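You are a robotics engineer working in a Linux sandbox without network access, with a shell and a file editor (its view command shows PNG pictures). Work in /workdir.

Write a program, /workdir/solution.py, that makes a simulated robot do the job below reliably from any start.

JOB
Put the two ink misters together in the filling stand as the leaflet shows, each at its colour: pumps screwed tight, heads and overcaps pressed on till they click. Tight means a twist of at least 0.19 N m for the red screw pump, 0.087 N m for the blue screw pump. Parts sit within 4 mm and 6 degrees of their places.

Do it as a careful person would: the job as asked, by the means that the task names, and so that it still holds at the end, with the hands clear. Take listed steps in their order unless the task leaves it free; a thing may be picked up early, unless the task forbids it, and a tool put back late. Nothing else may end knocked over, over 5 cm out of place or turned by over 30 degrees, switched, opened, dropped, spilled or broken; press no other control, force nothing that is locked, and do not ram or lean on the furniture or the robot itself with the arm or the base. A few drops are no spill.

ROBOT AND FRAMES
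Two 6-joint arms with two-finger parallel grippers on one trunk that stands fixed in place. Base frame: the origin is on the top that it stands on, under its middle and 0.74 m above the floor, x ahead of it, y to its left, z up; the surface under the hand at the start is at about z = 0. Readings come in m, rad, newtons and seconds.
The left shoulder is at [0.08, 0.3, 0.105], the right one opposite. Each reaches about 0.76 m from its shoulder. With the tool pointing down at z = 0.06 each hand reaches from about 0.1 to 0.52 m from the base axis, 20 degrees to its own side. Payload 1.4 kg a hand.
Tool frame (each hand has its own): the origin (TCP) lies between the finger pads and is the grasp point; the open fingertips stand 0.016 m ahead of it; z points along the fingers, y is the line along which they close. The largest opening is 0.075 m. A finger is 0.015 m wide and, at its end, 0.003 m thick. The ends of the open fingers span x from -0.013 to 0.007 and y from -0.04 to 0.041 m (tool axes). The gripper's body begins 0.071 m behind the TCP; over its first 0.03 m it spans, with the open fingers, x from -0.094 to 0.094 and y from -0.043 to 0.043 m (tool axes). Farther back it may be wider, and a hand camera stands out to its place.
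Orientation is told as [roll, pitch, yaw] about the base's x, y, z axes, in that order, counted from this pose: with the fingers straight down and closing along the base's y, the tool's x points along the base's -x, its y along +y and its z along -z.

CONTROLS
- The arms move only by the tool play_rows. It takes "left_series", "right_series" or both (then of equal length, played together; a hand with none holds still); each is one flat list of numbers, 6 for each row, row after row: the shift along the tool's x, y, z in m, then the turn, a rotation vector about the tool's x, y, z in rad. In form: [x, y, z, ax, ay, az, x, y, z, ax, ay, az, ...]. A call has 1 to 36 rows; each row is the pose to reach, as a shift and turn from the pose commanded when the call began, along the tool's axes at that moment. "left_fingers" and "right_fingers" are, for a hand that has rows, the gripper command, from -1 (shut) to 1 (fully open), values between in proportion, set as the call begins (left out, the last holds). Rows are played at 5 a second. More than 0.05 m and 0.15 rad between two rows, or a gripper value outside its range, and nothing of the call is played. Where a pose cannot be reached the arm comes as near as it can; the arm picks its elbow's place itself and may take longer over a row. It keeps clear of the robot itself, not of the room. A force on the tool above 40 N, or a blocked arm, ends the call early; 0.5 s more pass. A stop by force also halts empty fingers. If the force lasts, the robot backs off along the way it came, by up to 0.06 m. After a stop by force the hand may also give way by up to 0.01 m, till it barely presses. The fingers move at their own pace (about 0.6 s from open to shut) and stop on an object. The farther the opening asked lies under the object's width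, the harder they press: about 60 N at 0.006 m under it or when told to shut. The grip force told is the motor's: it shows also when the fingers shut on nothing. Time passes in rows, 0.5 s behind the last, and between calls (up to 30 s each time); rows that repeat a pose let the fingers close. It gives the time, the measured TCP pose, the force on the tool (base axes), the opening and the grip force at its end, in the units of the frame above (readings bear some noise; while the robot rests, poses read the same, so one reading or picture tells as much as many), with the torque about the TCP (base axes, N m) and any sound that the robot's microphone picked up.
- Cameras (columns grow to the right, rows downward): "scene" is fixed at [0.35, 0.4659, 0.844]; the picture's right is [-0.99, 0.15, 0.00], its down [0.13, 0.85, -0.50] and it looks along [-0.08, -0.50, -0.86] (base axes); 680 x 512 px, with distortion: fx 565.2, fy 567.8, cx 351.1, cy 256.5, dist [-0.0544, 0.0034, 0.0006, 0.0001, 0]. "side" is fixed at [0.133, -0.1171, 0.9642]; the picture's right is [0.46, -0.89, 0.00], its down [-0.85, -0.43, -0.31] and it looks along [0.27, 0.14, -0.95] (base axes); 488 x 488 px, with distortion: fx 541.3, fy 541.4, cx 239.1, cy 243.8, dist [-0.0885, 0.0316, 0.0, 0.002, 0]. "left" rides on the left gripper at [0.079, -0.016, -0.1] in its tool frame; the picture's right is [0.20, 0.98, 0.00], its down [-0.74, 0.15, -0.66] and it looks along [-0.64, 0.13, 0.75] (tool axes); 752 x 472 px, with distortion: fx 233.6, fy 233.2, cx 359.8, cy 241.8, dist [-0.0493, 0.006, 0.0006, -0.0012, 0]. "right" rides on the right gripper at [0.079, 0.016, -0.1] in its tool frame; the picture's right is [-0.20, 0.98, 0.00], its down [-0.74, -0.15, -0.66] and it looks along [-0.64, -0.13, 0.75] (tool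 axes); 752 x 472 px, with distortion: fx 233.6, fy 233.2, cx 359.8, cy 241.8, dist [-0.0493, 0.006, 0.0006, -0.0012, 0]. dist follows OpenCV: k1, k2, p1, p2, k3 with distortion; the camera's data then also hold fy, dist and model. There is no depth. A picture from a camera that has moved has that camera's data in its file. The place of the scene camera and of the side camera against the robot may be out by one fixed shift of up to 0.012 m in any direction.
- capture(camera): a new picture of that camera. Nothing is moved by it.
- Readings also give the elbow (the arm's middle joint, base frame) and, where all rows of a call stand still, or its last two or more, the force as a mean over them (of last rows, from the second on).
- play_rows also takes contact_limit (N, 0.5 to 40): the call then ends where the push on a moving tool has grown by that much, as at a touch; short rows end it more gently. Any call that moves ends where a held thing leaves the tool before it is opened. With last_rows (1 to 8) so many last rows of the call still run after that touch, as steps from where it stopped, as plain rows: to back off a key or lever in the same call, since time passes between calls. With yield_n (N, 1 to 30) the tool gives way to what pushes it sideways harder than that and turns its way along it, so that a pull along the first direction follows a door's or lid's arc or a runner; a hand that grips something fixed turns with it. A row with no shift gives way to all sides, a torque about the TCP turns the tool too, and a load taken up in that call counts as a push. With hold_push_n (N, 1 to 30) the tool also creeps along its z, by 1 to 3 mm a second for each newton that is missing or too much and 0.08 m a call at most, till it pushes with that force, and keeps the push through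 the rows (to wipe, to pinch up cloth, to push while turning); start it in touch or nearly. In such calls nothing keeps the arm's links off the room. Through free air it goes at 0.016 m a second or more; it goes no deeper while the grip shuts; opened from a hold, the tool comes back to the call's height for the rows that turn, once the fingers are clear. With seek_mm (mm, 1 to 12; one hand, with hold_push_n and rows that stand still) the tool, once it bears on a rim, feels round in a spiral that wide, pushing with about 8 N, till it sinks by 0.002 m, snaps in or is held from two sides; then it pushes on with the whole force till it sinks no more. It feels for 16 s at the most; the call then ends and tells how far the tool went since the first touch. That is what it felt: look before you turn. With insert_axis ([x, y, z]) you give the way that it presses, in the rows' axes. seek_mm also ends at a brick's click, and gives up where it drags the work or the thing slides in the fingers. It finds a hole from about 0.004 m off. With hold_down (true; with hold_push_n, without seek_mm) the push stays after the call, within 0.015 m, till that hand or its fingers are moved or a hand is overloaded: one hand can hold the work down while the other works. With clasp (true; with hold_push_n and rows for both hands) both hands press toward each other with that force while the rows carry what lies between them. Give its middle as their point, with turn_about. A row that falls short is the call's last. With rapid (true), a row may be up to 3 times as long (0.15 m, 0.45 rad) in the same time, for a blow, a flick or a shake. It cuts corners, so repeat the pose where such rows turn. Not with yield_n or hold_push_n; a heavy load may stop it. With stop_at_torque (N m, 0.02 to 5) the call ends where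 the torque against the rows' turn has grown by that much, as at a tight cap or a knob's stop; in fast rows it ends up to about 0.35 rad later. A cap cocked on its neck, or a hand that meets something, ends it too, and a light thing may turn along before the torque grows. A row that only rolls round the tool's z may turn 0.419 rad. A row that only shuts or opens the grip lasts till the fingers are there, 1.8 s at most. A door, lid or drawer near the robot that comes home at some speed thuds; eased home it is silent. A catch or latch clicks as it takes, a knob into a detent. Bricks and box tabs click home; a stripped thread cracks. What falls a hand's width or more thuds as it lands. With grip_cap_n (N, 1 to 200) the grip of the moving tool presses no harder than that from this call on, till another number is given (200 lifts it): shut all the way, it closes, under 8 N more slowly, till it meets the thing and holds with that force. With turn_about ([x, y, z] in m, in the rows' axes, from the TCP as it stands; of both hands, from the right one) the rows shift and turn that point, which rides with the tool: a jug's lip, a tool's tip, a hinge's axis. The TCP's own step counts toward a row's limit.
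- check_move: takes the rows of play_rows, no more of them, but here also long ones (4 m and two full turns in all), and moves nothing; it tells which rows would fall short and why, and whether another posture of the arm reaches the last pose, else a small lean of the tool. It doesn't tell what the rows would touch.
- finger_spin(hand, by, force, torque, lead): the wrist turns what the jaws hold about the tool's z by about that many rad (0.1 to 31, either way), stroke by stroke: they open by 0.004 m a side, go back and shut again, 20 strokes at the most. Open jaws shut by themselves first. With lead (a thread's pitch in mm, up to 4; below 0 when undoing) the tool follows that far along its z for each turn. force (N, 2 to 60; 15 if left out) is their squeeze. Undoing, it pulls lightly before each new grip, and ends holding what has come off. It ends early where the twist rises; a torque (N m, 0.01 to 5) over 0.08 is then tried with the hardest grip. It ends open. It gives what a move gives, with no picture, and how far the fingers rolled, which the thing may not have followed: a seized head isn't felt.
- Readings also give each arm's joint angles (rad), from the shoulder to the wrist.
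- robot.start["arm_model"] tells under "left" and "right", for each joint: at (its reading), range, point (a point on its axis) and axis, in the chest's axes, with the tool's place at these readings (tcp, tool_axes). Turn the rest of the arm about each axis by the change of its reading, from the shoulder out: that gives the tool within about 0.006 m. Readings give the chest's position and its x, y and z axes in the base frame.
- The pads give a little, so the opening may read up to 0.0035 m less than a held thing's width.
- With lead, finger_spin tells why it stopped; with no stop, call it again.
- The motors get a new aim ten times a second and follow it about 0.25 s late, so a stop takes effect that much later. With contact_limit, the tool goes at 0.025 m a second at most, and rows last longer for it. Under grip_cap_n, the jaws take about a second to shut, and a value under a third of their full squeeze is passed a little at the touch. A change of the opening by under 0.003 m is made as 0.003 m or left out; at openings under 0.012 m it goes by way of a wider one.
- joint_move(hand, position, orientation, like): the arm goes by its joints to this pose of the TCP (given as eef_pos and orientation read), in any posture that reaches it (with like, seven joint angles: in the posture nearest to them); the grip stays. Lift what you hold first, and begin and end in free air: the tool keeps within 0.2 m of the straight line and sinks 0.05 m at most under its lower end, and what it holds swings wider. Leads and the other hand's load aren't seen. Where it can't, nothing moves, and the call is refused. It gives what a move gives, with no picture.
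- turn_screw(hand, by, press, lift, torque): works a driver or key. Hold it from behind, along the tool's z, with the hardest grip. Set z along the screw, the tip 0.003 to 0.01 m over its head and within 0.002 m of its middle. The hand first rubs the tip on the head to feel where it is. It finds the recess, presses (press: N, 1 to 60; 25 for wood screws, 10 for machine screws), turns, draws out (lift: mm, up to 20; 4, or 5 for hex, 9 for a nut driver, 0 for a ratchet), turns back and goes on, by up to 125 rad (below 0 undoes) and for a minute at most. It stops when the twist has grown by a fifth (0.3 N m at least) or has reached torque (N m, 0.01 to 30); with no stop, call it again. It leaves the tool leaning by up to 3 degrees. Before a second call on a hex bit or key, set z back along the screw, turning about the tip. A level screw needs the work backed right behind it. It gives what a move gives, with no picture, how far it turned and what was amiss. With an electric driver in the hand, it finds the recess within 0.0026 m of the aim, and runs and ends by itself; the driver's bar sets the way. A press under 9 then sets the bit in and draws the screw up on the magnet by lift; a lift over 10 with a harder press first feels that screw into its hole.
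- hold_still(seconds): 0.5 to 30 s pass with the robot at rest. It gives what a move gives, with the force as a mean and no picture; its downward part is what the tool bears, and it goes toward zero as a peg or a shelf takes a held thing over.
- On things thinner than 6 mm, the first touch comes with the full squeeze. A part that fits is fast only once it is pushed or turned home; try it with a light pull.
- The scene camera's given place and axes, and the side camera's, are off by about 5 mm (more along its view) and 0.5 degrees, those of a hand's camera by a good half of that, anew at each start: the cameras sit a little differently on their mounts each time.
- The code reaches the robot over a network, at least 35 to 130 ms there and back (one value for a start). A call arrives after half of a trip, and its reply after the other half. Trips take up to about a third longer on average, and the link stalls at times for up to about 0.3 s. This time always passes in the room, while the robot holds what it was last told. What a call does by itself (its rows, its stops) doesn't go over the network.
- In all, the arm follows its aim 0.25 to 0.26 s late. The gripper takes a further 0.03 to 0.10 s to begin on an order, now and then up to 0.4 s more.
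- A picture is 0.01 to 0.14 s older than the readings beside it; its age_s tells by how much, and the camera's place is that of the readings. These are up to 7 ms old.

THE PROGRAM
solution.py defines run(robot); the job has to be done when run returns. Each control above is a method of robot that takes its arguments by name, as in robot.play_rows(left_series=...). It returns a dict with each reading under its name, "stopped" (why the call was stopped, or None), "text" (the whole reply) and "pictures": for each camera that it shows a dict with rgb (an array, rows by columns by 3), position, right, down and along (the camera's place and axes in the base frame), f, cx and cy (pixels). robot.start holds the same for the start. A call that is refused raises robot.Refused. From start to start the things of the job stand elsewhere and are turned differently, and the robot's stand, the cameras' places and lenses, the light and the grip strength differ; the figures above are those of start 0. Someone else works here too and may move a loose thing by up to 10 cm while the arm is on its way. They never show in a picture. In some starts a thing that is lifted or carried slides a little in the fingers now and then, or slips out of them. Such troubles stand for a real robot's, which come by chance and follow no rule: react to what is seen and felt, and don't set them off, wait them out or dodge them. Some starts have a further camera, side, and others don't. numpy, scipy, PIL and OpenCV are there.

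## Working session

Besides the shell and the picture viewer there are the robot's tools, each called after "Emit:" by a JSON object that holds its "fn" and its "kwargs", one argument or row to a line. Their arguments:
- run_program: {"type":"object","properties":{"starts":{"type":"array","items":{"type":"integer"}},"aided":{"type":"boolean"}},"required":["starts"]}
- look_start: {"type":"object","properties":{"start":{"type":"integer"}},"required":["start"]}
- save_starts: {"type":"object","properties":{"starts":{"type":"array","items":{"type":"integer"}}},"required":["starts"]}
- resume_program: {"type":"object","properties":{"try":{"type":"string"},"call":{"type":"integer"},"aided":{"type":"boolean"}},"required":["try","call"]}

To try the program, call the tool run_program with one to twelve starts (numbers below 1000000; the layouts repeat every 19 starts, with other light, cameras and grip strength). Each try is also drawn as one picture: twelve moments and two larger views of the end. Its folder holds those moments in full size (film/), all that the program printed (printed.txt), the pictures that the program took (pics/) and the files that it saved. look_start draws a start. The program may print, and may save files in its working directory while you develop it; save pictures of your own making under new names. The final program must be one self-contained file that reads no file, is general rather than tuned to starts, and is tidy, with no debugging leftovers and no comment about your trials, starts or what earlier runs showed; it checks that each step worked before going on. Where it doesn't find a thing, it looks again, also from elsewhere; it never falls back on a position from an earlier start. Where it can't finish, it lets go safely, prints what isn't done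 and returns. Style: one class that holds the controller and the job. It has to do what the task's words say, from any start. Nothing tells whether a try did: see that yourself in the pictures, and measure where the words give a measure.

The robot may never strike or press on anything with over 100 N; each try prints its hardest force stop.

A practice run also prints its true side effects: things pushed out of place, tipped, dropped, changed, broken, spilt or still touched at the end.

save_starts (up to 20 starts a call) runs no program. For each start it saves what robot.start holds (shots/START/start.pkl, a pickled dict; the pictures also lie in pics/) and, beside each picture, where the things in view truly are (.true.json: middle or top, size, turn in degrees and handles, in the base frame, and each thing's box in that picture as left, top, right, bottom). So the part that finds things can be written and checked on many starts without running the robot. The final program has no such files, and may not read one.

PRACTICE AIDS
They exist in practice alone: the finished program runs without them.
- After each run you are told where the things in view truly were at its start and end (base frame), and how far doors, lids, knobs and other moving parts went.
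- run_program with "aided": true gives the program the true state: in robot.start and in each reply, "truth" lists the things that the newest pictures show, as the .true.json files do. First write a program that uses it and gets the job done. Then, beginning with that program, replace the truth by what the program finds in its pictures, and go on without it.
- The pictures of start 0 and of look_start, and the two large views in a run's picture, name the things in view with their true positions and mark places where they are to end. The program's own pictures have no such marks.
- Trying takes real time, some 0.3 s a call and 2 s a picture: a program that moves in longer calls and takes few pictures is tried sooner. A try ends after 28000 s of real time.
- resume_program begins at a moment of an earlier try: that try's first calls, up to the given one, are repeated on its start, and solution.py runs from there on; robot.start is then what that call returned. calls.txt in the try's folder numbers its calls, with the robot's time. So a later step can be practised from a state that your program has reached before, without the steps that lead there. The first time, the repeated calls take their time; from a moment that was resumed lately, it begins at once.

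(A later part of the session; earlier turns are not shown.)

View /workdir/view/a.png

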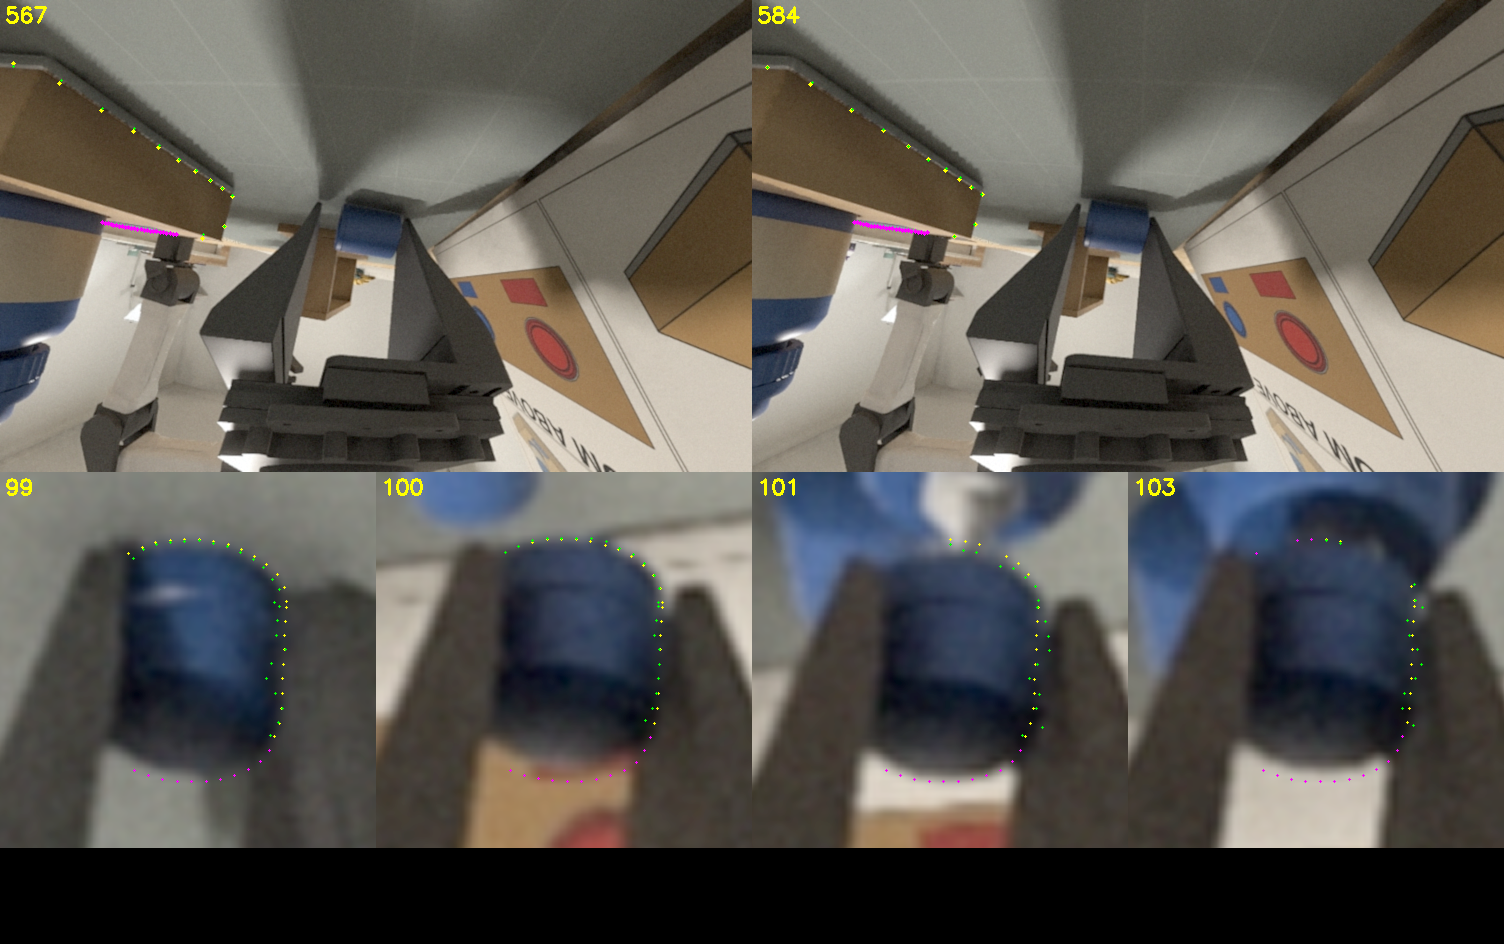

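```bash
cd /workdir && ls && wc -l src/*.py && cat build.sh fresh.sh res.sh lg.sh && cat src/10_head.py src/20_view.py
```

```text
__pycache__
an1.py
an2.py
an3.py
an4.py
an5.py
build.sh
cam.py
dev.py
devbase.py
devbase_old.py
dv.py
fresh.sh
grid.py
kin.py
lg.sh
mister.py
pics
pv.py
res.sh
runs
shots
show.py
solution.py
src
start0
t1.py
t2.py
t3.py
t4.py
view
  186 src/10_head.py
  185 src/20_view.py
  139 src/30_shapes.py
  204 src/40_seeing.py
  130 src/45_planning.py
  736 src/50_control.py
 1580 total
cd /workdir; cat src/*.py > mister.py
cat > /workdir/solution.py <<F
import sys; sys.path.insert(0,'/workdir')
from devbase import *
def run(robot):
    s=Dev(robot); s.patience=${1:-2}; go(s)
F
cat > /workdir/solution.py <<F
import sys; sys.path.insert(0,'/workdir')
from devbase import *
def run(robot):
    s=resume(robot,'$1',$2); s.patience=${3:-2}; go(s)
F
# lg.sh run from to : condensed log between checkpoints
awk -v a=$2 -v b=${3:-99999} '/== CK/{f=($3>=a && $3<b)} f' /workdir/runs/$1*/log.txt | grep -v "follow d.*stand\|^ *look #[0-9]* call [0-9]* [a-z]* *$\|^ *place\|^ *aim\|^ *enter" | cut -c1-170
"""Puts the two ink misters together in the filling stand."""
from itertools import product
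from types import SimpleNamespace as Record

import cv2
import numpy as np
from scipy.spatial import ConvexHull

HANDS = ("left", "right")
JOINTS = [0, 1, 3, 4, 5, 6]
UP = np.array([0.0, 0.0, 1.0])
DOWN = np.diag([-1.0, 1.0, -1.0])
MAT_Z = 0.008
GRID = 0.02

# The parts in the leaflet's order: their size, where and how hard they are gripped (height on the part, depth in the
# fingers), how far they are lifted, and the height of their foot when they are home.
PARTS = {
    "bottle": Record(width=0.034, length=0.086, height=0.058, depth=0.004, force=20, lift=0.055, seat=0.012),
    "pump": Record(width=0.027, length=0.030, height=0.0115, depth=0.009, force=18, lift=0.085, seat=0.089),
    "head": Record(width=0.014, length=0.013, height=0.0075, depth=0.0125, force=30, lift=0.03, seat=0.114),
    "cap": Record(width=0.0255, length=0.031, height=0.017, depth=0.008, force=12, lift=0.045, seat=0.104),
}
HOLES = {"red": np.array([-0.045, 0.008, 0.004]), "blue": np.array([0.045, 0.008, 0.004])}
STAND_Z, RACK_Z, NECK_Z, STEP_Z, STEM_Z, HEAD_Z = 0.038, 0.082, 0.098, 0.111, 0.119, 0.127
# What has to clear a rim on the way in: the height on the part, the rim's height, how closely it is aimed, how deep it
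# is led, with what push, and how far below the rim it is then.
ENTRIES = {"bottle": [(0, STAND_Z, 0.0006, 0.008, 0, 0.003)],
           "pump": [(-0.063, NECK_Z, 0.0015, 0.009, 0, 0.002), (0, NECK_Z, 0.0006, 0.005, 7, 0.0017)],
           "head": [(0, STEM_Z, 0.0004, 0.008, 0, 0.0017)],
           "cap": [(0, HEAD_Z, 0.0012, 0.007, 0, 0.002), (0, STEP_Z, 0.0006, 0.008, 0, 0.0017)]}
THREAD = 0.006
GRIP_Z = 0.105
WRIST_FRICTION = 0.11
TIGHT = {"red": 0.19, "blue": 0.087}

# The joints: stiffness (N m / rad), friction as the lag that it causes, and a shaking that frees them of it (rad).
STIFFNESS = np.array([80.0, 80.0, 80.0, 10.0, 10.0, 10.0])
FRICTION = np.array([0.006, 0.014, 0.017, 0.015, 0.015, 0.013])
SHAKE = (np.linspace(1, 0.15, 26) * (-1) ** np.arange(26))[:, None] * [0.022, 0.05, -0.054, 0.05, 0.048, 0.044]
LINK_MASSES = (1.24, 0.85, 0.46, 0.35, 0.6)
WRIST = np.array([-0.044, 0.0, -0.165])

# Errors of an arm: base shift and turn, joint zeros, sag, backlash, gear ratio, camera shift and turn.
ERROR_MEAN = np.r_[0, 0, -0.002, 0, -0.012, 0, np.zeros(6), 0, 0.001, 0.0006, 0.0055, 0.004, 0,
                   -0.003, -0.0008, -0.0005, -0.0004, -0.0018, -0.0012, np.zeros(12)]
ERROR_SPREAD = np.r_[0.02, 0.02, 0.005, 0.005, 0.008, 0.3, 0.006, 0.006, 0.006, 0.03, 0.03, 0.03,
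                     1e-5, 0.0005, 0.0005, 0.002, 0.002, 1e-5, [0.0006] * 6, [0.004] * 6,
                     [0.003] * 3, [0.005] * 3]
SURVEY = ((0.28, 0.32, 0.165, -0.3, 0.05, 0), (0.25, 0.3, 0.17, 0.6, 0.1, 0), (0.22, 0.27, 0.17, -0.7, 0.1, -0.3),
          (0.22, 0.17, 0.165, -0.3, 0.05, -0.5), (0.3, 0.16, 0.175, -1.2, 0.25, -0.9), (0.38, 0.22, 0.165, -1.5, 0.2, 0.3),
          (0.36, 0.3, 0.17, -0.8, 0.3, -0.6), (0.26, 0.36, 0.165, -0.6, 0.05, 0))
POSE_NOISE = np.diag([0.0005, 0.0005, 0.0003, 0.0012, 0.001, 0.0015]) ** 2


# ---------------------------------------------------------------- geometry

def unit(v):
    v = np.asarray(v, float)
    return v / np.maximum(np.linalg.norm(v, axis=-1, keepdims=True), 1e-12)


def turn(w):
    """Rotation matrices of rotation vectors."""
    w = np.asarray(w, float)
    angle = np.linalg.norm(w, axis=-1)[..., None, None]
    k = np.cross(np.eye(3), unit(w)[..., None, :])
    return np.eye(3) + np.sin(angle) * k + (1 - np.cos(angle)) * (k @ k)


def turn_of(r):
    """Rotation vectors of rotation matrices."""
    v = np.stack([r[..., 2, 1] - r[..., 1, 2], r[..., 0, 2] - r[..., 2, 0], r[..., 1, 0] - r[..., 0, 1]], -1) / 2
    angle = np.arctan2(np.linalg.norm(v, axis=-1), (np.trace(r, axis1=-2, axis2=-1) - 1) / 2)
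    return unit(v) * angle[..., None]


def inverse(r):
    return np.swapaxes(r, -1, -2)


def apply(r, v):
    return (r @ np.asarray(v, float)[..., None])[..., 0]


def about(axis, angle):
    return turn(np.asarray(angle, float)[..., None] * np.eye(3)[axis])


def nearest_rotation(m):
    u, _, vt = np.linalg.svd(m)
    return u @ vt


def righting(axis):
    """The least turn that sets an axis upright."""
    return turn(unit(np.cross(axis, UP)) * np.arccos(np.clip(axis[2], -1, 1)))


def wrap(x, period):
    return (x + period / 2) % period - period / 2


# ---------------------------------------------------------------- arms

def make_arm(start, hand):
    model = start["arm_model"][hand]
    chest, axes = np.array(start["chest position"]), nearest_rotation(np.array(start["chest axes"]).T)
    return Record(at=np.array(model["at"])[JOINTS], limits=np.array(model["range"])[JOINTS],
                  points=np.array(model["point"])[JOINTS] @ axes.T + chest,
                  axes=unit(np.array(model["axis"])[JOINTS] @ axes.T),
                  tcp=axes @ model["tcp"] + chest, tool=axes @ nearest_rotation(np.array(model["tool_axes"]).T),
                  errors=ERROR_MEAN.copy(), spread=np.diag(ERROR_SPREAD ** 2), shots=[])


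def chain(arm, q):
    """The tool's place and axes, and a point and the direction of every joint's axis."""
    steps = turn(arm.axes * (q - arm.at)[..., None])
    r, t = np.eye(3), np.zeros(np.shape(q)[:-1] + (3,))
    points, axes = [], []
    for i in range(6):
        points.append(apply(r, arm.points[i]) + t)
        r = r @ steps[..., i, :, :]
        axes.append(apply(r, arm.axes[i]))
        t = points[-1] - apply(r, arm.points[i])
    return apply(r, arm.tcp) + t, r @ arm.tool, np.stack(points, -2), np.stack(axes, -2)


def jacobian(p, points, axes):
    return inverse(np.concatenate([np.cross(axes, p[..., None, :] - points), axes], -1))


def gravity_torques(arm, q):
    p, r, points, axes = chain(arm, q)
    centres = [(points[..., i, :] + points[..., i + 1, :]) / 2 for i in range(1, 5)]
    centres.append(points[..., 5, :] + 0.04 * r[..., 2])
    torques = np.zeros(np.shape(q))
    for k, (centre, mass) in enumerate(zip(centres, LINK_MASSES)):
        moments = np.cross(centre[..., None, :] - points, -9.81 * mass * UP)
        torques[..., :k + 2] += (moments * axes).sum(-1)[..., :k + 2]
    return torques


def true_chain(arm, q, play=0.0):
    """Like chain, with the arm's calibrated errors; play tells which side of its backlash a joint is on."""
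    e = arm.errors
    p, r, points, axes = chain(arm, q + e[6:12] + e[12:18] * gravity_torques(arm, q) + e[18:24] * play
                               + e[24:30] * (q - arm.at))
    tilt = turn(e[3:6])
    return p @ tilt.T + e[:3], tilt @ r, points @ tilt.T + e[:3], axes @ tilt.T


def solve_joints(arm, p, r, q=None, model=true_chain, rounds=12):
    """Joint angles for tool poses, and how far (rad) they stay inside their limits; below 0 is out of reach."""
    p = np.asarray(p, float)
    shape = np.broadcast_shapes(p.shape[:-1], r.shape[:-2])
    if q is None:
        q = np.broadcast_to(arm.at, shape + (6,)).copy()
        wrist = p + apply(r, WRIST) - arm.points[0]
        rest = arm.points[4] - arm.points[0]
        swing = np.arctan2(wrist[..., 1], wrist[..., 0]) - np.arctan2(rest[1], rest[0])
        spin = inverse(about(2, swing) @ arm.tool) @ r
        q[..., 0] += swing * arm.axes[0, 2]
        q[..., 5] += (np.arctan2(spin[..., 1, 0] - spin[..., 0, 1], spin[..., 0, 0] + spin[..., 1, 1])
                      * (arm.axes[5] @ arm.tool[:, 2]))
    weights = np.array([1, 1, 1, 0.2, 0.2, 0.2])
    for _ in range(rounds):
        p1, r1, points, axes = model(arm, q)
        miss = np.concatenate([p - p1, turn_of(r @ inverse(r1))], -1) * weights
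        if np.abs(miss).max() < 1e-5:
            break
        j = jacobian(p1, points, axes) * weights[:, None]
        step = apply(inverse(j), np.linalg.solve(j @ inverse(j) + 2e-6 * np.eye(6), miss[..., None])[..., 0])
        q = q + step * np.minimum(1, 0.5 / (np.abs(step).max(-1, keepdims=True) + 1e-12))
    room = np.minimum(q - arm.limits[:, 0], arm.limits[:, 1] - q).min(-1)
    return q, np.where(np.linalg.norm(miss, axis=-1) < 3e-4, room, -1.0)


def hand_pose(heading, lean=0.0, lean_heading=None):
    """Tool axes with the camera looking toward heading and the fingers leaning from straight down."""
    heading = np.asarray(heading, float)
    way = heading if lean_heading is None else np.asarray(lean_heading, float)
    axis = np.stack([np.sin(way), -np.cos(way), 0 * way], -1)
    return turn(axis * np.asarray(lean, float)[..., None]) @ about(2, heading) @ DOWN


# ---------------------------------------------------------------- pictures

def make_view(picture):
    lens = np.array([[picture["f"], 0, picture["cx"]], [0, picture.get("fy", picture["f"]), picture["cy"]], [0, 0, 1.0]])
    rgb = np.ascontiguousarray(picture["rgb"])
    return Record(rgb=rgb, smooth=blur(rgb, 0.7), t=np.array(picture["position"], float),
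                  r=nearest_rotation(np.array([picture["right"], picture["down"], picture["along"]]).T),
                  lens=lens, dist=np.array(picture.get("dist", np.zeros(5)), float))


def to_pixels(view, c):
    z = np.maximum(c[..., 2], 1e-3)
    x, y = c[..., 0] / z, c[..., 1] / z
    k1, k2, p1, p2, k3 = view.dist
    s = np.minimum(x * x + y * y, 4.5)
    gain = 1 + s * (k1 + s * (k2 + s * k3))
    u = x * gain + 2 * p1 * x * y + p2 * (s + 2 * np.minimum(x * x, 4.5))
    v = y * gain + 2 * p2 * x * y + p1 * (s + 2 * np.minimum(y * y, 4.5))
    return np.stack([view.lens[0, 0] * u + view.lens[0, 2], view.lens[1, 1] * v + view.lens[1, 2]], -1)


def project(view, points):
    return to_pixels(view, (points - view.t) @ view.r)


def rays(view, pixels):
    """Directions of the lines of sight through pixels."""
    pixels = np.asarray(pixels, float).reshape(-1, 1, 2)
    if not len(pixels):
        return np.zeros((0, 3))
    xy = cv2.undistortPointsIter(pixels, view.lens, view.dist, None, None, (3, 30, 1e-6))[:, 0]
    return unit(np.c_[xy, np.ones(len(xy))]) @ view.r.T


def at_height(view, directions, z):
    return view.t + directions * ((z - view.t[2]) / np.minimum(directions[:, 2], -1e-3))[:, None]


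def sample(image, pixels):
    """The image's values at sub-pixel places, zero outside."""
    flat = np.clip(pixels.reshape(-1, 2), -9, 9999).astype(np.float32)
    padded = np.vstack([flat, np.zeros((1000 - len(flat) % 1000, 2), np.float32)]).reshape(-1, 1000, 2)
    values = cv2.remap(image, padded, None, cv2.INTER_LINEAR, borderMode=cv2.BORDER_CONSTANT)
    return values.reshape(-1, *image.shape[2:])[:len(flat)].reshape(pixels.shape[:-1] + image.shape[2:])


def blur(image, sigma):
    return cv2.GaussianBlur(image, (0, 0), sigma)


def grow(mask, pixels):
    return cv2.dilate(mask.astype(np.uint8), np.ones((2 * pixels + 1,) * 2, np.uint8)) > 0


# ---------------------------------------------------------------- the board's grid as a gauge

def grid_lines(view):
    """The strength of thin bright lines on plain grey ground, and where that ground is."""
    rgb = view.rgb.astype(np.float32)
    tone = np.log(blur(rgb, 1.5) + 4)
    grey = np.log(rgb @ np.float32([0.3, 0.5, 0.2]) + 4)
    smooth = blur(grey, 1.5)
    plain = ((np.abs(tone[..., 0] - tone[..., 1] + 0.03) < 0.16) & (np.abs(tone[..., 2] - tone[..., 1] + 0.04) < 0.2)
             & (tone[..., 1] > 3.3) & (np.hypot(cv2.Sobel(smooth, -1, 1, 0), cv2.Sobel(smooth, -1, 0, 1)) < 0.24))
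    plain = (~grow(~plain, 4)).astype(np.float32)
    plain[:3], plain[-3:], plain[:, :3], plain[:, -3:] = 0, 0, 0, 0
    return (blur(grey, 0.8) - blur(grey, 2.5)) * plain, plain


def search_grid(view, lines, plain, span, yaw_span):
    """Turns and lifts the view till the lines it sees are evenly spaced, then shifts it onto the nearest ones."""
    noise = np.sqrt(blur(lines ** 2, 15) / np.maximum(blur(plain, 15), 0.05))
    directions = rays(view, np.argwhere((lines > 1.6 * noise) & (plain > 0))[:, ::-1])
    directions = directions[np.linalg.norm(at_height(view, directions, MAT_Z) - view.t, axis=1) < 0.4]
    if len(directions) < 200:
        return 0.0
    directions = directions[::len(directions) // 2000 + 1].astype(np.float32)

    def waves(tries):
        d = (about(2, tries[:, 2]) @ turn(tries[:, :3] * [1, 1, 0])).astype(np.float32) @ directions.T
        scale = ((MAT_Z - view.t[2]) * (1 + tries[:, 3]) * 2 * np.pi / GRID).astype(np.float32)
        phase = d[:, :2] / np.minimum(d[:, 2:], -1e-3) * scale[:, None, None]
        return np.cos(phase).mean(2) + 1j * np.sin(phase).mean(2)

    def best_of(tries):
        found = np.concatenate([waves(tries[i:i + 200]) for i in range(0, len(tries), 200)])
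        k = np.sqrt(np.abs(found)).sum(1).argmax()
        return tries[k], found[k]

    tilts, yaws = (np.arange(-np.ceil(s / 0.025), np.ceil(s / 0.025) + 1) * 0.025 for s in (span, yaw_span))
    best, wave = best_of(np.array(np.meshgrid(tilts, tilts, yaws, [-0.04, 0, 0.04])).reshape(4, -1).T)
    for step in (0.012, 0.012, 0.006, 0.006, 0.003):
        best, wave = best_of(best + np.array(np.meshgrid(*[[-step, 0, step]] * 4)).reshape(4, -1).T)
    view.r = about(2, best[2]) @ turn(best[:3] * [1, 1, 0]) @ view.r
    view.t = view.t + np.r_[wrap(-np.angle(wave) * GRID / 2 / np.pi - view.t[:2], GRID), (view.t[2] - MAT_Z) * best[3]]
    return np.abs(wave).min() * np.sqrt(len(directions))


def fit_grid(view, lines, plain, spread):
    """Refines the view's pose on the grid's lines. Returns the information matrix, or None if too few are seen."""
    nodes = np.array(np.meshgrid(np.arange(-19, 20), np.arange(-19, 20), [0])).reshape(3, -1).T
    nodes = (nodes + np.round(view.t / GRID) * [1, 1, 0]) * GRID + MAT_Z * UP
    ways = np.repeat(np.eye(3)[:2], len(nodes), 0)
    middles = np.vstack([nodes, nodes]) + ways * GRID / 2
    seen = ((sample(plain, project(view, middles)) > 0.5) & ((middles - view.t) @ view.r[:, 2] > 0.03)
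            & (np.linalg.norm(middles - view.t, axis=1) < 0.45))
    middles, ways = middles[seen], ways[seen]
    if len(middles) < 12:
        return None
    t0, r0, stiffness = view.t, view.r, np.linalg.inv(spread)
    for reach in (5, 3, 2):
        along = project(view, middles[:, None] + ways[:, None] * np.linspace(-0.009, 0.009, 19)[:, None])
        length = np.linalg.norm(along[:, -1] - along[:, 0], axis=1)
        normals = unit(along[:, -1] - along[:, 0])[:, ::-1] * [-1, 1]
        offsets = np.arange(-reach - 0.5, reach + 0.51, 0.5)
        probes = along[:, :, None] + normals[:, None, None] * offsets[:, None]
        profile = sample(lines, probes).mean(1)
        k = profile[:, 1:-1].argmax(1) + 1
        before, peak, after = (profile[np.arange(len(k)), k + i] for i in (-1, 0, 1))
        found = offsets[k] + np.clip((before - after) / np.minimum(before - 2 * peak + after, -1e-9), -2, 2) / 4
        target = (along[:, 9] * normals).sum(1) + found
        good = (peak > 0.003) & (peak >= before) & (peak >= after) & (length > 7)
        good &= sample(plain, probes).mean((1, 2)) > 0.7
        trust = good * np.clip(peak / 0.012, 0, 1) ** 2 * np.clip(length / 20, 0, 1) / 0.35 ** 2
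        for _ in range(4):
            c = (middles - view.t) @ view.r
            pixels = to_pixels(view, c)
            miss = target - (pixels * normals).sum(1)
            slope = np.stack([((to_pixels(view, c + 1e-5 * e) - pixels) * normals).sum(1) / 1e-5
                              for e in np.eye(3)], 1) @ view.r.T
            j = np.c_[-slope, np.cross(slope, middles - view.t)]
            weights = trust / (1 + (4 * miss / reach) ** 2) ** 2
            information = j.T @ (j * weights[:, None])
            drift = np.r_[view.t - t0, turn_of(view.r @ r0.T)]
            step = np.linalg.solve(information + stiffness, j.T @ (weights * miss) - stiffness @ drift)
            view.t, view.r = view.t + step[:3], turn(step[3:]) @ view.r
    if (good & (np.abs(miss) < 0.6)).sum() < max(12, 0.62 * good.sum()):
        view.t, view.r = t0, r0
        return None
    return information


def camera_pose(arm, shot):
    """Where a hand's camera truly is for the joint readings of a shot, and how that depends on the arm's errors."""
    e = arm.errors
    p, r, points, axes = true_chain(arm, shot.q, shot.play)
    t = p + apply(r, shot.mount_t + e[30:33])
    joints = jacobian(t, points, axes)
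    j = np.zeros(np.shape(t)[:-1] + (6, 36))
    j[..., :6] = np.eye(6)
    j[..., :3, 3:6] = -np.cross(np.eye(3), (t - e[:3])[..., None, :])
    for k, factor in enumerate((np.ones(6), gravity_torques(arm, shot.q), shot.play, shot.q - arm.at)):
        j[..., 6 * k + 6:6 * k + 12] = joints * factor[..., None, :]
    j[..., :3, 30:33] = j[..., 3:, 33:] = r
    return t, r @ turn(e[33:]) @ shot.mount_r, j


def calibrate(arm, rounds=3):
    """Fits the arm's errors to all its shots. The frame of the job is that of the board's grid."""
    shots = Record(**{key: np.array([vars(shot)[key] for shot in arm.shots]) for key in vars(arm.shots[0])})
    weights = np.linalg.inv(np.linalg.inv(shots.information + np.eye(6)) + POSE_NOISE)
    for _ in range(rounds):
        t, r, j = camera_pose(arm, shots)
        miss = np.c_[shots.t - t, turn_of(shots.r @ inverse(r))]
        trust = weights / (1 + (miss * apply(weights, miss)).sum(1) / 40)[:, None, None]
        arm.spread = np.linalg.inv((inverse(j) @ trust @ j).sum(0) + np.diag(ERROR_SPREAD ** -2))
        arm.errors = arm.errors + arm.spread @ (apply(inverse(j) @ trust, miss).sum(0)
                                                - (arm.errors - ERROR_MEAN) / ERROR_SPREAD ** 2)


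def gauge(view, spread):
    """Sets the view's pose by the grid, given its covariance. Returns the information matrix, or None."""
    t, r, doubt = view.t, view.r, np.sqrt(np.diag(spread))
    lines, plain = grid_lines(view)
    information = fit_grid(view, lines, plain, spread) if doubt[:3].max() < 0.003 else None
    if information is None and search_grid(view, lines, plain, 2.5 * doubt[3:5].max(), min(2.5 * doubt[5], 0.78)) > 6:
        information = fit_grid(view, lines, plain, spread + 25 * POSE_NOISE)
    if information is not None:
        miss = np.r_[view.t - t, turn_of(view.r @ r.T)]
        if miss @ np.linalg.solve(spread + np.linalg.inv(information + np.eye(6)), miss) < 40:
            return information
    view.t, view.r = t, r
    return None
```

```bash
cd /workdir && cat src/30_shapes.py
```

```text
# ---------------------------------------------------------------- shapes (given in mm)

def convex(points, tint=None, edged=None):
    points = np.asarray(points, float) / 1000
    hull, centre = ConvexHull(points), (points.min(0) + points.max(0)) / 2
    return Record(points=points, planes=np.unique(hull.equations.round(7), axis=0), centre=centre, tint=tint,
                  radius=np.linalg.norm(points - centre, axis=1).max(), girth=np.sqrt(hull.area / 4 / np.pi),
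                  edged=bool(tint) if edged is None else edged)


def lathe(tint, *profile, x=0, edged=None):
    angles = np.arange(24) * np.pi / 12
    return convex([(x + r * np.cos(a), r * np.sin(a), h) for h, r in profile for a in angles], tint, edged)


def block(tint, xs, ys, zs):
    return convex([(x, y, z) for x in xs for y in ys for z in zs], tint)


def finger(*sections):
    """A piece of a finger from sections of (z, far edge, thickness); its pad is the plane y = 0."""
    return convex([(x, y, z) for z, far, thick in sections for x in (7, far) for y in (0, thick)])


SHAPES = {
    "bottle": [lathe("ink", (0, 17), (33.4, 17), edged=False), lathe(None, (33.4, 17.1), (57.3, 17.1), edged=True),
               lathe("ink", (57.3, 17), (67, 17), (70, 15.8), (74, 10)), lathe("ink", (74, 9.7), (86, 9.7))],
    "pump": [lathe("ink", (0.3, 13.5), (13.5, 13.5)), lathe("ink", (13.5, 9.5), (21.5, 9.5)),
             lathe(None, (21.5, 4), (30, 2)), lathe(None, (-63, 2), (0, 4))],
    "head": [lathe("ink", (0.4, 7.2), (11, 7.2), (13.4, 6.6))],
    "cap": [lathe("ink", (0, 12.4), (1, 12.8), (29.6, 12.8), (30.8, 12))],
    "stand": [block("wood", (-85, 85), (-40, 40), (4.3, 30)), block("red", (-63, -27), (-35, -19), (30, 30.5)),
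              block("blue", (27, 63), (-35, -19), (30, 30.5))],
    "rack": [block(None, (-75, 75), (-35, 35), (0, 6)), block(None, (-75, 75), (-20, 20), (68, 74)),
             block(None, (-75, -67), (-20, 20), (6, 68)), block(None, (67, 75), (-20, 20), (6, 68))],
    "board": [block(None, (-170, 170), (-420, 420), (0, 8)),
              convex([(x, y, z) for x, z in ((172, 0), (365, 265), (600, 265), (600, 0)) for y in (-900, 900)])],
    "table": [block(None, (-300, 900), (-900, 900), (-90, 0)), lathe(None, (0, 60), (900, 60))],
    "base": [lathe(None, (0, 60), (150, 60))],
    "finger": [finger((16, -7, 3), (0, -20, 8), (-20, -42, 16), (-40, -62, 28)),
               finger((-40, -62, 28), (-55, -94, 38), (-70, -94, 38))],
    "hand": [block(None, (-94, 7), (-45, 45), (-93, -66)), lathe(None, (-190, 31), (-93, 31), x=-44),
             block(None, (-15, 80), (-22, 22), (-128, -112)), block(None, (82, 100), (-32, 32), (-135, -101))],
}
# How a thing can rest: the tilt of its axis, the height of its origin, and how many turns about the vertical to try.
RESTS = {"bottle": ((0, 0, 1), (np.pi / 2, 0.017, 16)), "pump": ((0, 0, 1), (1.45, 0.0135, 12)),
         "head": ((0, 0, 1), (np.pi / 2, 0.007, 5)), "cap": ((0, 0, 1), (np.pi / 2, 0.013, 5)), "stand": ((0, 0, 60),)}
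FINGER_SIDES = (np.eye(3), np.diag([1.0, -1.0, 1.0]))


def make_thing(kind, colour=None, t=None, r=np.eye(3)):
    """missed is the number of the view from which on its place is unknown; facing tells that its ends are told apart."""
    return Record(kind=kind, colour=colour, pieces=SHAPES[kind], t=t, r=r, missed=None, since=0, seated=False,
                  facing=kind not in ("head", "cap"))


def moved(thing, t, r):
    return Record(**{**vars(thing), "t": t, "r": r})


def relative(thing, p, r):
    """A thing's pose in the frame of what carries it."""
    return Record(thing=thing, t=(thing.t - p) @ r, r=r.T @ thing.r)


def carried(held, p, r):
    """Where a thing is when what carries it has this pose."""
    return moved(held.thing, p + r @ held.t, r @ held.r)


def gripper_things(p, r, opening):
    return [make_thing("hand", None, p, r)] + [make_thing("finger", None, p + r @ side[1] * opening / 2, r @ side)
                                               for side in FINGER_SIDES]


def mount(view, arm):
    """Notes in a view the pose of the tool that carries its camera, and the gripper that hides a part of it."""
    r = view.r @ (turn(arm.errors[33:]) @ view.shot.mount_r).T
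    view.tool = view.t - r @ (view.shot.mount_t + arm.errors[30:33]), r
    view.gripper = gripper_things(*view.tool, view.opening)


def square_in_fingers(held):
    """The shut pads set a part's axis along them or square to them."""
    axis, size = held.r[:, 2], PARTS[held.thing.kind]
    by_ends = abs(axis[1]) > 0.7
    wanted = unit(axis * ([0, 1, 0] if by_ends else [1, 0, 1]))
    pivot = (size.length / 2 if by_ends else size.height) * UP
    middle = held.t + held.r @ pivot
    held.r = turn(np.cross(axis, wanted)) @ held.r
    held.t = middle - held.r @ pivot


def name_of(thing):
    return f"{thing.colour} {thing.kind}" if thing.colour else thing.kind


def middle_of(thing):
    return thing.t + thing.r @ np.mean([piece.centre for piece in thing.pieces if piece.edged], 0)


def tint_of(thing, piece):
    return thing.colour if piece.tint == "ink" else piece.tint


def cast(things, origin, directions):
    """For each line of sight: how far it runs, and the piece and the tint that it meets."""
    depth = np.full(len(directions), np.inf)
    pieces, tints = np.zeros(len(directions), int), np.full(len(directions), "", "U4")
    for thing in things:
        o, d = (origin - thing.t) @ thing.r, directions @ thing.r
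        for piece in thing.pieces:
            way = piece.centre - o
            near = np.flatnonzero(way @ way - np.maximum(d @ way, 0) ** 2 < piece.radius ** 2)
            if len(near):
                rate = d[near] @ piece.planes[:, :3].T
                reach = -(piece.planes @ np.r_[o, 1]) / np.where(np.abs(rate) < 1e-9, 1e-9, rate)
                enter = np.where(rate < 0, reach, 0).max(1)
                hit = (enter < np.minimum(np.where(rate >= 0, reach, 9).min(1), depth[near])) & (enter > 0)
                near = near[hit]
                depth[near], pieces[near], tints[near] = enter[hit], id(piece), tint_of(thing, piece) or ""
    return Record(depths=depth, pieces=pieces, tints=tints)


def clearance(things, points, enough=0.03):
    """How far (at least) each point is from the things, up to enough."""
    flat = points.reshape(-1, 3)
    gaps = np.full(len(flat), enough)
    for thing in things:
        corners = np.vstack([piece.points for piece in thing.pieces]) @ thing.r.T + thing.t
        near = np.flatnonzero(((flat > corners.min(0) - enough) & (flat < corners.max(0) + enough)).all(1))
        local = (flat[near] - thing.t) @ thing.r
        for piece in thing.pieces:
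            close = ((local > piece.points.min(0) - enough) & (local < piece.points.max(0) + enough)).all(1)
            gap = (local[close] @ piece.planes[:, :3].T + piece.planes[:, 3]).max(1)
            gaps[near[close]] = np.minimum(gaps[near[close]], gap)
    return gaps.reshape(points.shape[:-1])
```

```bash
cd /workdir && cat src/40_seeing.py
```

```text
# ---------------------------------------------------------------- finding things by their outlines

TINTS = {"red": np.float32([0.55, -1, 0.45]), "blue": np.float32([0, -1, 1]), "wood": np.float32([0.35, 0.3, -0.65])}
EDGE_BIAS = 0.3


def tinge(rgb, tint):
    """How strongly colours show a tint; above 0.2 they are of it."""
    return rgb @ TINTS[tint] / (rgb.mean(-1) + 12)


def outline(view, thing, others):
    """Points on the thing's visible colour edges (in its own frame), with their tints and outward normals."""
    eye, found = (view.t - thing.t) @ thing.r, []
    for piece in thing.pieces:
        c = (piece.points - eye) @ thing.r.T @ view.r
        if not piece.edged or c[:, 2].min() < 0.015:
            continue
        flat = c[:, :2] / c[:, 2:] * view.lens[0, 0]
        ring = cv2.convexHull(flat.astype(np.float32), returnPoints=False)[:, 0]
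        ring = np.r_[ring, ring[0]]
        sides = np.diff(flat[ring], axis=0)
        marks = np.r_[0, np.cumsum(np.linalg.norm(sides, axis=1))]
        wanted = np.arange(0.5, marks[-1], max(2.0, marks[-1] / 60))
        points = np.stack([np.interp(wanted, marks, piece.points[ring, i]) for i in range(3)], 1)
        outward = unit(sides[np.searchsorted(marks, wanted) - 1])[:, ::-1] * [1, -1]
        found.append((points, outward, np.full(len(points), id(piece))))
    if not found:
        return None
    points, outward, pieces = map(np.concatenate, zip(*found))
    c = (points - eye) @ thing.r.T @ view.r
    pixels, pixel = to_pixels(view, c), np.c_[outward, 0 * c[:, 0]] * c[:, 2:] / view.lens[0, 0]
    good = ((pixels > 6) & (pixels < np.array(view.rgb.shape[1::-1]) - 7)).all(1) & (np.abs(c[:, 0]) < 2 * c[:, 2])
    if good.sum() < 6:
        return None
    inner, outer = (cast([thing] + others + view.gripper, view.t, unit(c + k * pixel) @ view.r.T) for k in (-1, 3))
    white = inner.tints == ""
    good &= (inner.pieces == pieces) & (outer.depths > np.linalg.norm(c, axis=1) - 0.012)
    good &= np.where(white, outer.tints == thing.colour, outer.tints != inner.tints)
    normals = unit(to_pixels(view, c + pixel[:, [1, 0, 2]] * [1, -1, 0]) - pixels)[:, ::-1] * [-1, 1]
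    normals[white] *= -1
    tints = np.where(white, outer.tints, inner.tints)
    return Record(view=view, points=points[good], normals=normals[good], tints=tints[good]) if good.sum() >= 6 else None


def find_edges(edge, pixels, reach):
    """How far along each normal (pixels) the tint ends; NaN where it doesn't."""
    offsets = np.arange(-reach - 2.5, reach + 2.6, 0.5)
    rgb = sample(edge.view.smooth, pixels[:, None] + edge.normals[:, None] * offsets[:, None]).astype(np.float32)
    signal = np.einsum("nkc,nc->nk", rgb, np.array([TINTS[tint] for tint in edge.tints]))
    share = signal / (rgb.mean(-1) + 12)
    drop = signal[:, 3:-7] + signal[:, 4:-6] - signal[:, 6:-4] - signal[:, 7:-3]
    crossing = (share[:, 1:-9] > 0.2) & (share[:, 9:-1] < 0.55 * share[:, 1:-9])
    k = (drop * crossing / (1 + (offsets[5:-5] / reach) ** 2)).argmax(1)
    near = np.clip(k[:, None] + np.arange(-3, 4), 0, drop.shape[1] - 1)
    weights = np.take_along_axis(drop, near, 1)
    weights = np.maximum(weights - 0.5 * weights.max(1, keepdims=True), 1e-9)
    return np.where(crossing.any(1), (offsets[5:-5][near] * weights).sum(1) / weights.sum(1) + EDGE_BIAS, np.nan)


def fit_thing(thing, views, others, doubt, reaches=(5, 3, 2)):
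    """A copy of the thing with its outline drawn onto the edges in the views. doubt is the covariance of its pose;
    the copy's support is the share of the expected edges that were found."""
    fit, stiffness, misses = Record(**vars(thing)), np.linalg.inv(doubt), []
    for k, reach in enumerate(reaches):
        if k % 2 == 0:
            edges = [edge for edge in (outline(view, fit, others) for view in views) if edge]
        for edge in edges:
            pixels = project(edge.view, edge.points @ fit.r.T + fit.t)
            edge.target = (pixels * edge.normals).sum(1) + find_edges(edge, pixels, reach)
        for _ in range(2):
            information, pull = stiffness.copy(), -stiffness @ np.r_[fit.t - thing.t, turn_of(fit.r @ thing.r.T)]
            misses = []
            for edge in edges:
                view, lever = edge.view, edge.points @ fit.r.T
                along = (project(view, lever + fit.t + 1e-5 * np.eye(4, 3)[:, None]) * edge.normals).sum(-1)
                slope, miss = (along[:3] - along[3]).T / 1e-5, np.nan_to_num(edge.target - along[3], nan=99)
                j = np.c_[slope, np.cross(lever, slope), edge.normals, np.ones(len(miss))]
                weights = (1 + (1.5 * miss / reach) ** 2) ** -2
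                h, g = j.T @ (j * weights[:, None]), j.T @ (weights * miss)
                own = np.linalg.inv(h[6:, 6:] + np.diag([view.slack ** -2 if views[1:] else 10.0] * 2 + [10.0]))
                information += h[:6, :6] - h[:6, 6:] @ own @ h[6:, :6]
                pull += g[:6] - h[:6, 6:] @ own @ g[6:]
                misses += list(miss - j[:, 6:] @ own @ g[6:] / 2)
            step = np.linalg.solve(information, pull)
            fit.t, fit.r = fit.t + step[:3], turn(step[3:]) @ fit.r
    fit.expected, fit.sightings = len(misses), len(edges)
    fit.support = np.exp(-np.square(misses) / 2).sum() / (len(misses) + 4)
    return fit


def resting_doubt(thing, shift=0.006):
    """The covariance of a resting thing's pose."""
    upright = abs(thing.r[2, 2]) > 0.7 and thing.kind != "stand"
    sink, tilt = (0.0005, 0.03) if thing.kind == "pump" and not upright else (0.00005, 0.002 if thing.seated else 0.0005)
    return np.diag([shift, shift, sink, tilt, tilt, 0.01 if upright else 20 * shift]) ** 2


def pivoted(doubt, lever):
    """A pose's covariance, from that of a point that lies by lever away from its origin."""
    shift = np.eye(6)
    shift[:3, 3:] = np.cross(np.eye(3), lever)
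    return shift @ doubt @ shift.T


def blobs(views, tint, known):
    """The patches of a tint that the known things don't explain, as (eye, directions, angular radii) of each view."""
    found = []
    for view in views:
        mask = tinge(view.smooth.astype(np.float32), tint) > 0.2
        explained = np.zeros_like(mask)
        explained[mask] = cast(known + view.gripper, view.t, rays(view, np.argwhere(mask)[:, ::-1])).tints == tint
        _, _, stats, centres = cv2.connectedComponentsWithStats((mask & ~grow(explained, 2)).astype(np.uint8))
        big = np.flatnonzero(stats[1:, 4] >= 12) + 1
        directions = rays(view, centres[big])
        sizes = np.sqrt(stats[big, 4] / np.pi * (directions @ view.r[:, 2]) ** 3) / view.lens[0, 0]
        found += [(view.t, directions, sizes)] * bool(len(big))
    return found


def guesses(thing, views, known):
    """The resting poses of the thing that most views agree on."""
    pieces = [piece for piece in thing.pieces if piece.tint in ("ink", "red", "blue")]
    seen = {tint: blobs(views, tint, known) for tint in {tint_of(thing, piece) for piece in pieces}}
    for tilt, height, turns in RESTS[thing.kind]:
        hangs = thing.kind == "pump" and not tilt
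        floors = [RACK_Z] if hangs else [MAT_Z] if thing.kind == "stand" else [0, MAT_Z, 0.014, STAND_Z, RACK_Z]
        ts, rs, feet = [np.zeros((0, 3))], [], []
        for r, piece, floor in product(about(2, np.arange(turns) * 2 * np.pi / turns) @ about(1, tilt), pieces[:2], floors):
            for eye, directions, _ in seen[tint_of(thing, piece)]:
                rise = floor + height + r[2] @ piece.centre - eye[2]
                ts.append(eye + directions * rise / np.minimum(directions[:, 2:], -1e-3) - r @ piece.centre)
                rs += [r] * len(directions)
                feet += [MAT_Z if hangs else floor] * len(directions)
        ts, rs = np.concatenate(ts), np.reshape(rs, (-1, 3, 3))
        middles = ts + rs @ pieces[0].centre
        good = (clearance(known, np.c_[middles[:, :2], np.array(feet) - 0.001], 0.001) < 0)
        good &= (clearance(known, middles, 0.001) > 0) & (np.abs(middles[:, :2] - [0.35, 0]) < [0.3, 0.62]).all(1)
        ts, rs = ts[good], rs[good]
        votes = np.zeros(len(ts))
        for piece in pieces:
            for eye, directions, sizes in seen[tint_of(thing, piece)]:
                ways = ts + rs @ piece.centre - eye
                far = np.linalg.norm(ways, axis=1, keepdims=True)
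                aside = (far ** 2 - (ways @ directions.T) ** 2) / (0.002 + 0.4 * piece.girth) ** 2
                votes += np.exp(-aside - (np.log(sizes * far / piece.girth + 0.1) / 0.45) ** 2).max(1)
        for _ in range(5 if turns == 1 else 12):
            if not len(votes) or votes.max() < 0.02:
                break
            k = votes.argmax()
            votes[(np.linalg.norm(ts - ts[k], axis=1) < 0.008) & (np.abs(rs - rs[k]).max((1, 2)) < 0.2)] = 0
            yield make_thing(thing.kind, thing.colour, ts[k], rs[k])


def best_views(thing, views, others, count):
    edges = [edge for edge in (outline(view, thing, others) for view in views) if edge]
    edges.sort(key=lambda edge: -len(edge.points) / np.linalg.norm(edge.view.t - thing.t) / edge.view.slack)
    return [edge.view for edge in edges[:count]]


def search(thing, views, known):
    """The thing at the resting pose whose outline the views show best, or None."""
    fits = []
    for guess in guesses(thing, views, known):
        fit = fit_thing(guess, best_views(guess, views, known, 5), known, resting_doubt(guess), (8, 6, 4, 3))
        if fit.support > 0.35:
            fits.append(fit_thing(fit, best_views(fit, views, known, 8), known, resting_doubt(fit)))
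    return max(fits, key=lambda fit: fit.support, default=None)


def find_board(views):
    """The middle of the grey board."""
    xs, ys = np.arange(0, 0.7, 0.004), np.arange(-0.75, 0.75, 0.004)
    cells = np.stack(np.broadcast_arrays(xs[:, None], ys, MAT_Z), -1)
    votes, counts = np.zeros(cells.shape[:2]), np.full(cells.shape[:2], 0.5)
    for view in views:
        pixels = project(view, cells)
        rgb = sample(view.smooth, pixels).astype(np.float32)
        seen = (rgb.max(-1) > 0) & (pixels[..., 1] < view.lens[1, 2]) & ((cells - view.t) @ view.r[:, 2] > 0.05)
        votes += seen * np.where(tinge(rgb, "wood") > 0.12, -1, 1)
        counts += seen
    i, j = np.unravel_index(cv2.boxFilter(votes / counts, -1, (211, 85), borderType=cv2.BORDER_CONSTANT).argmax(), votes.shape)
    return np.array([xs[i], ys[j], 0])


def hollowness(thing, views, others):
    """Evidence that the foot of a cap or head is its open end: a hollow shows a purer colour than the outer wall."""
    part, evidence = PARTS[thing.kind], 0.0
    angles = np.arange(12) * np.pi / 6
    disc = np.vstack([np.c_[np.cos(angles), np.sin(angles), 0 * angles] * k * part.width for k in (0.08, 0.25)])
    for view, (sign, height) in product(views, ((1, 0), (-1, part.length))):
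        eye = (view.t - thing.t) @ thing.r
        wall = unit(eye * [1, 1, 0]) * part.width * 0.48 + np.linspace(0.15, 0.85, 8)[:, None] * part.length * UP
        points = np.vstack([disc + height * UP, wall]) @ thing.r.T + thing.t
        far = np.linalg.norm(points - view.t, axis=1)
        size = sign * (height - eye[2]) / far[0] ** 2 * view.lens[0, 0] * part.width
        rgb = sample(view.smooth, project(view, points)).astype(np.float32)
        if size > 5 and rgb.max(1).min() > 0 and (cast(others + view.gripper, view.t, unit(points - view.t)).depths > far).all():
            pallor = (rgb.min(1) + 2) / (rgb.max(1) + 2)
            ratio = np.percentile(pallor[:len(disc)], 30) / np.percentile(pallor[len(disc):], 30)
            evidence += sign * np.clip(np.log(0.62 / ratio) / 0.3, -1, 1) * min(size / 15, 1.5) ** 2
    return evidence
```

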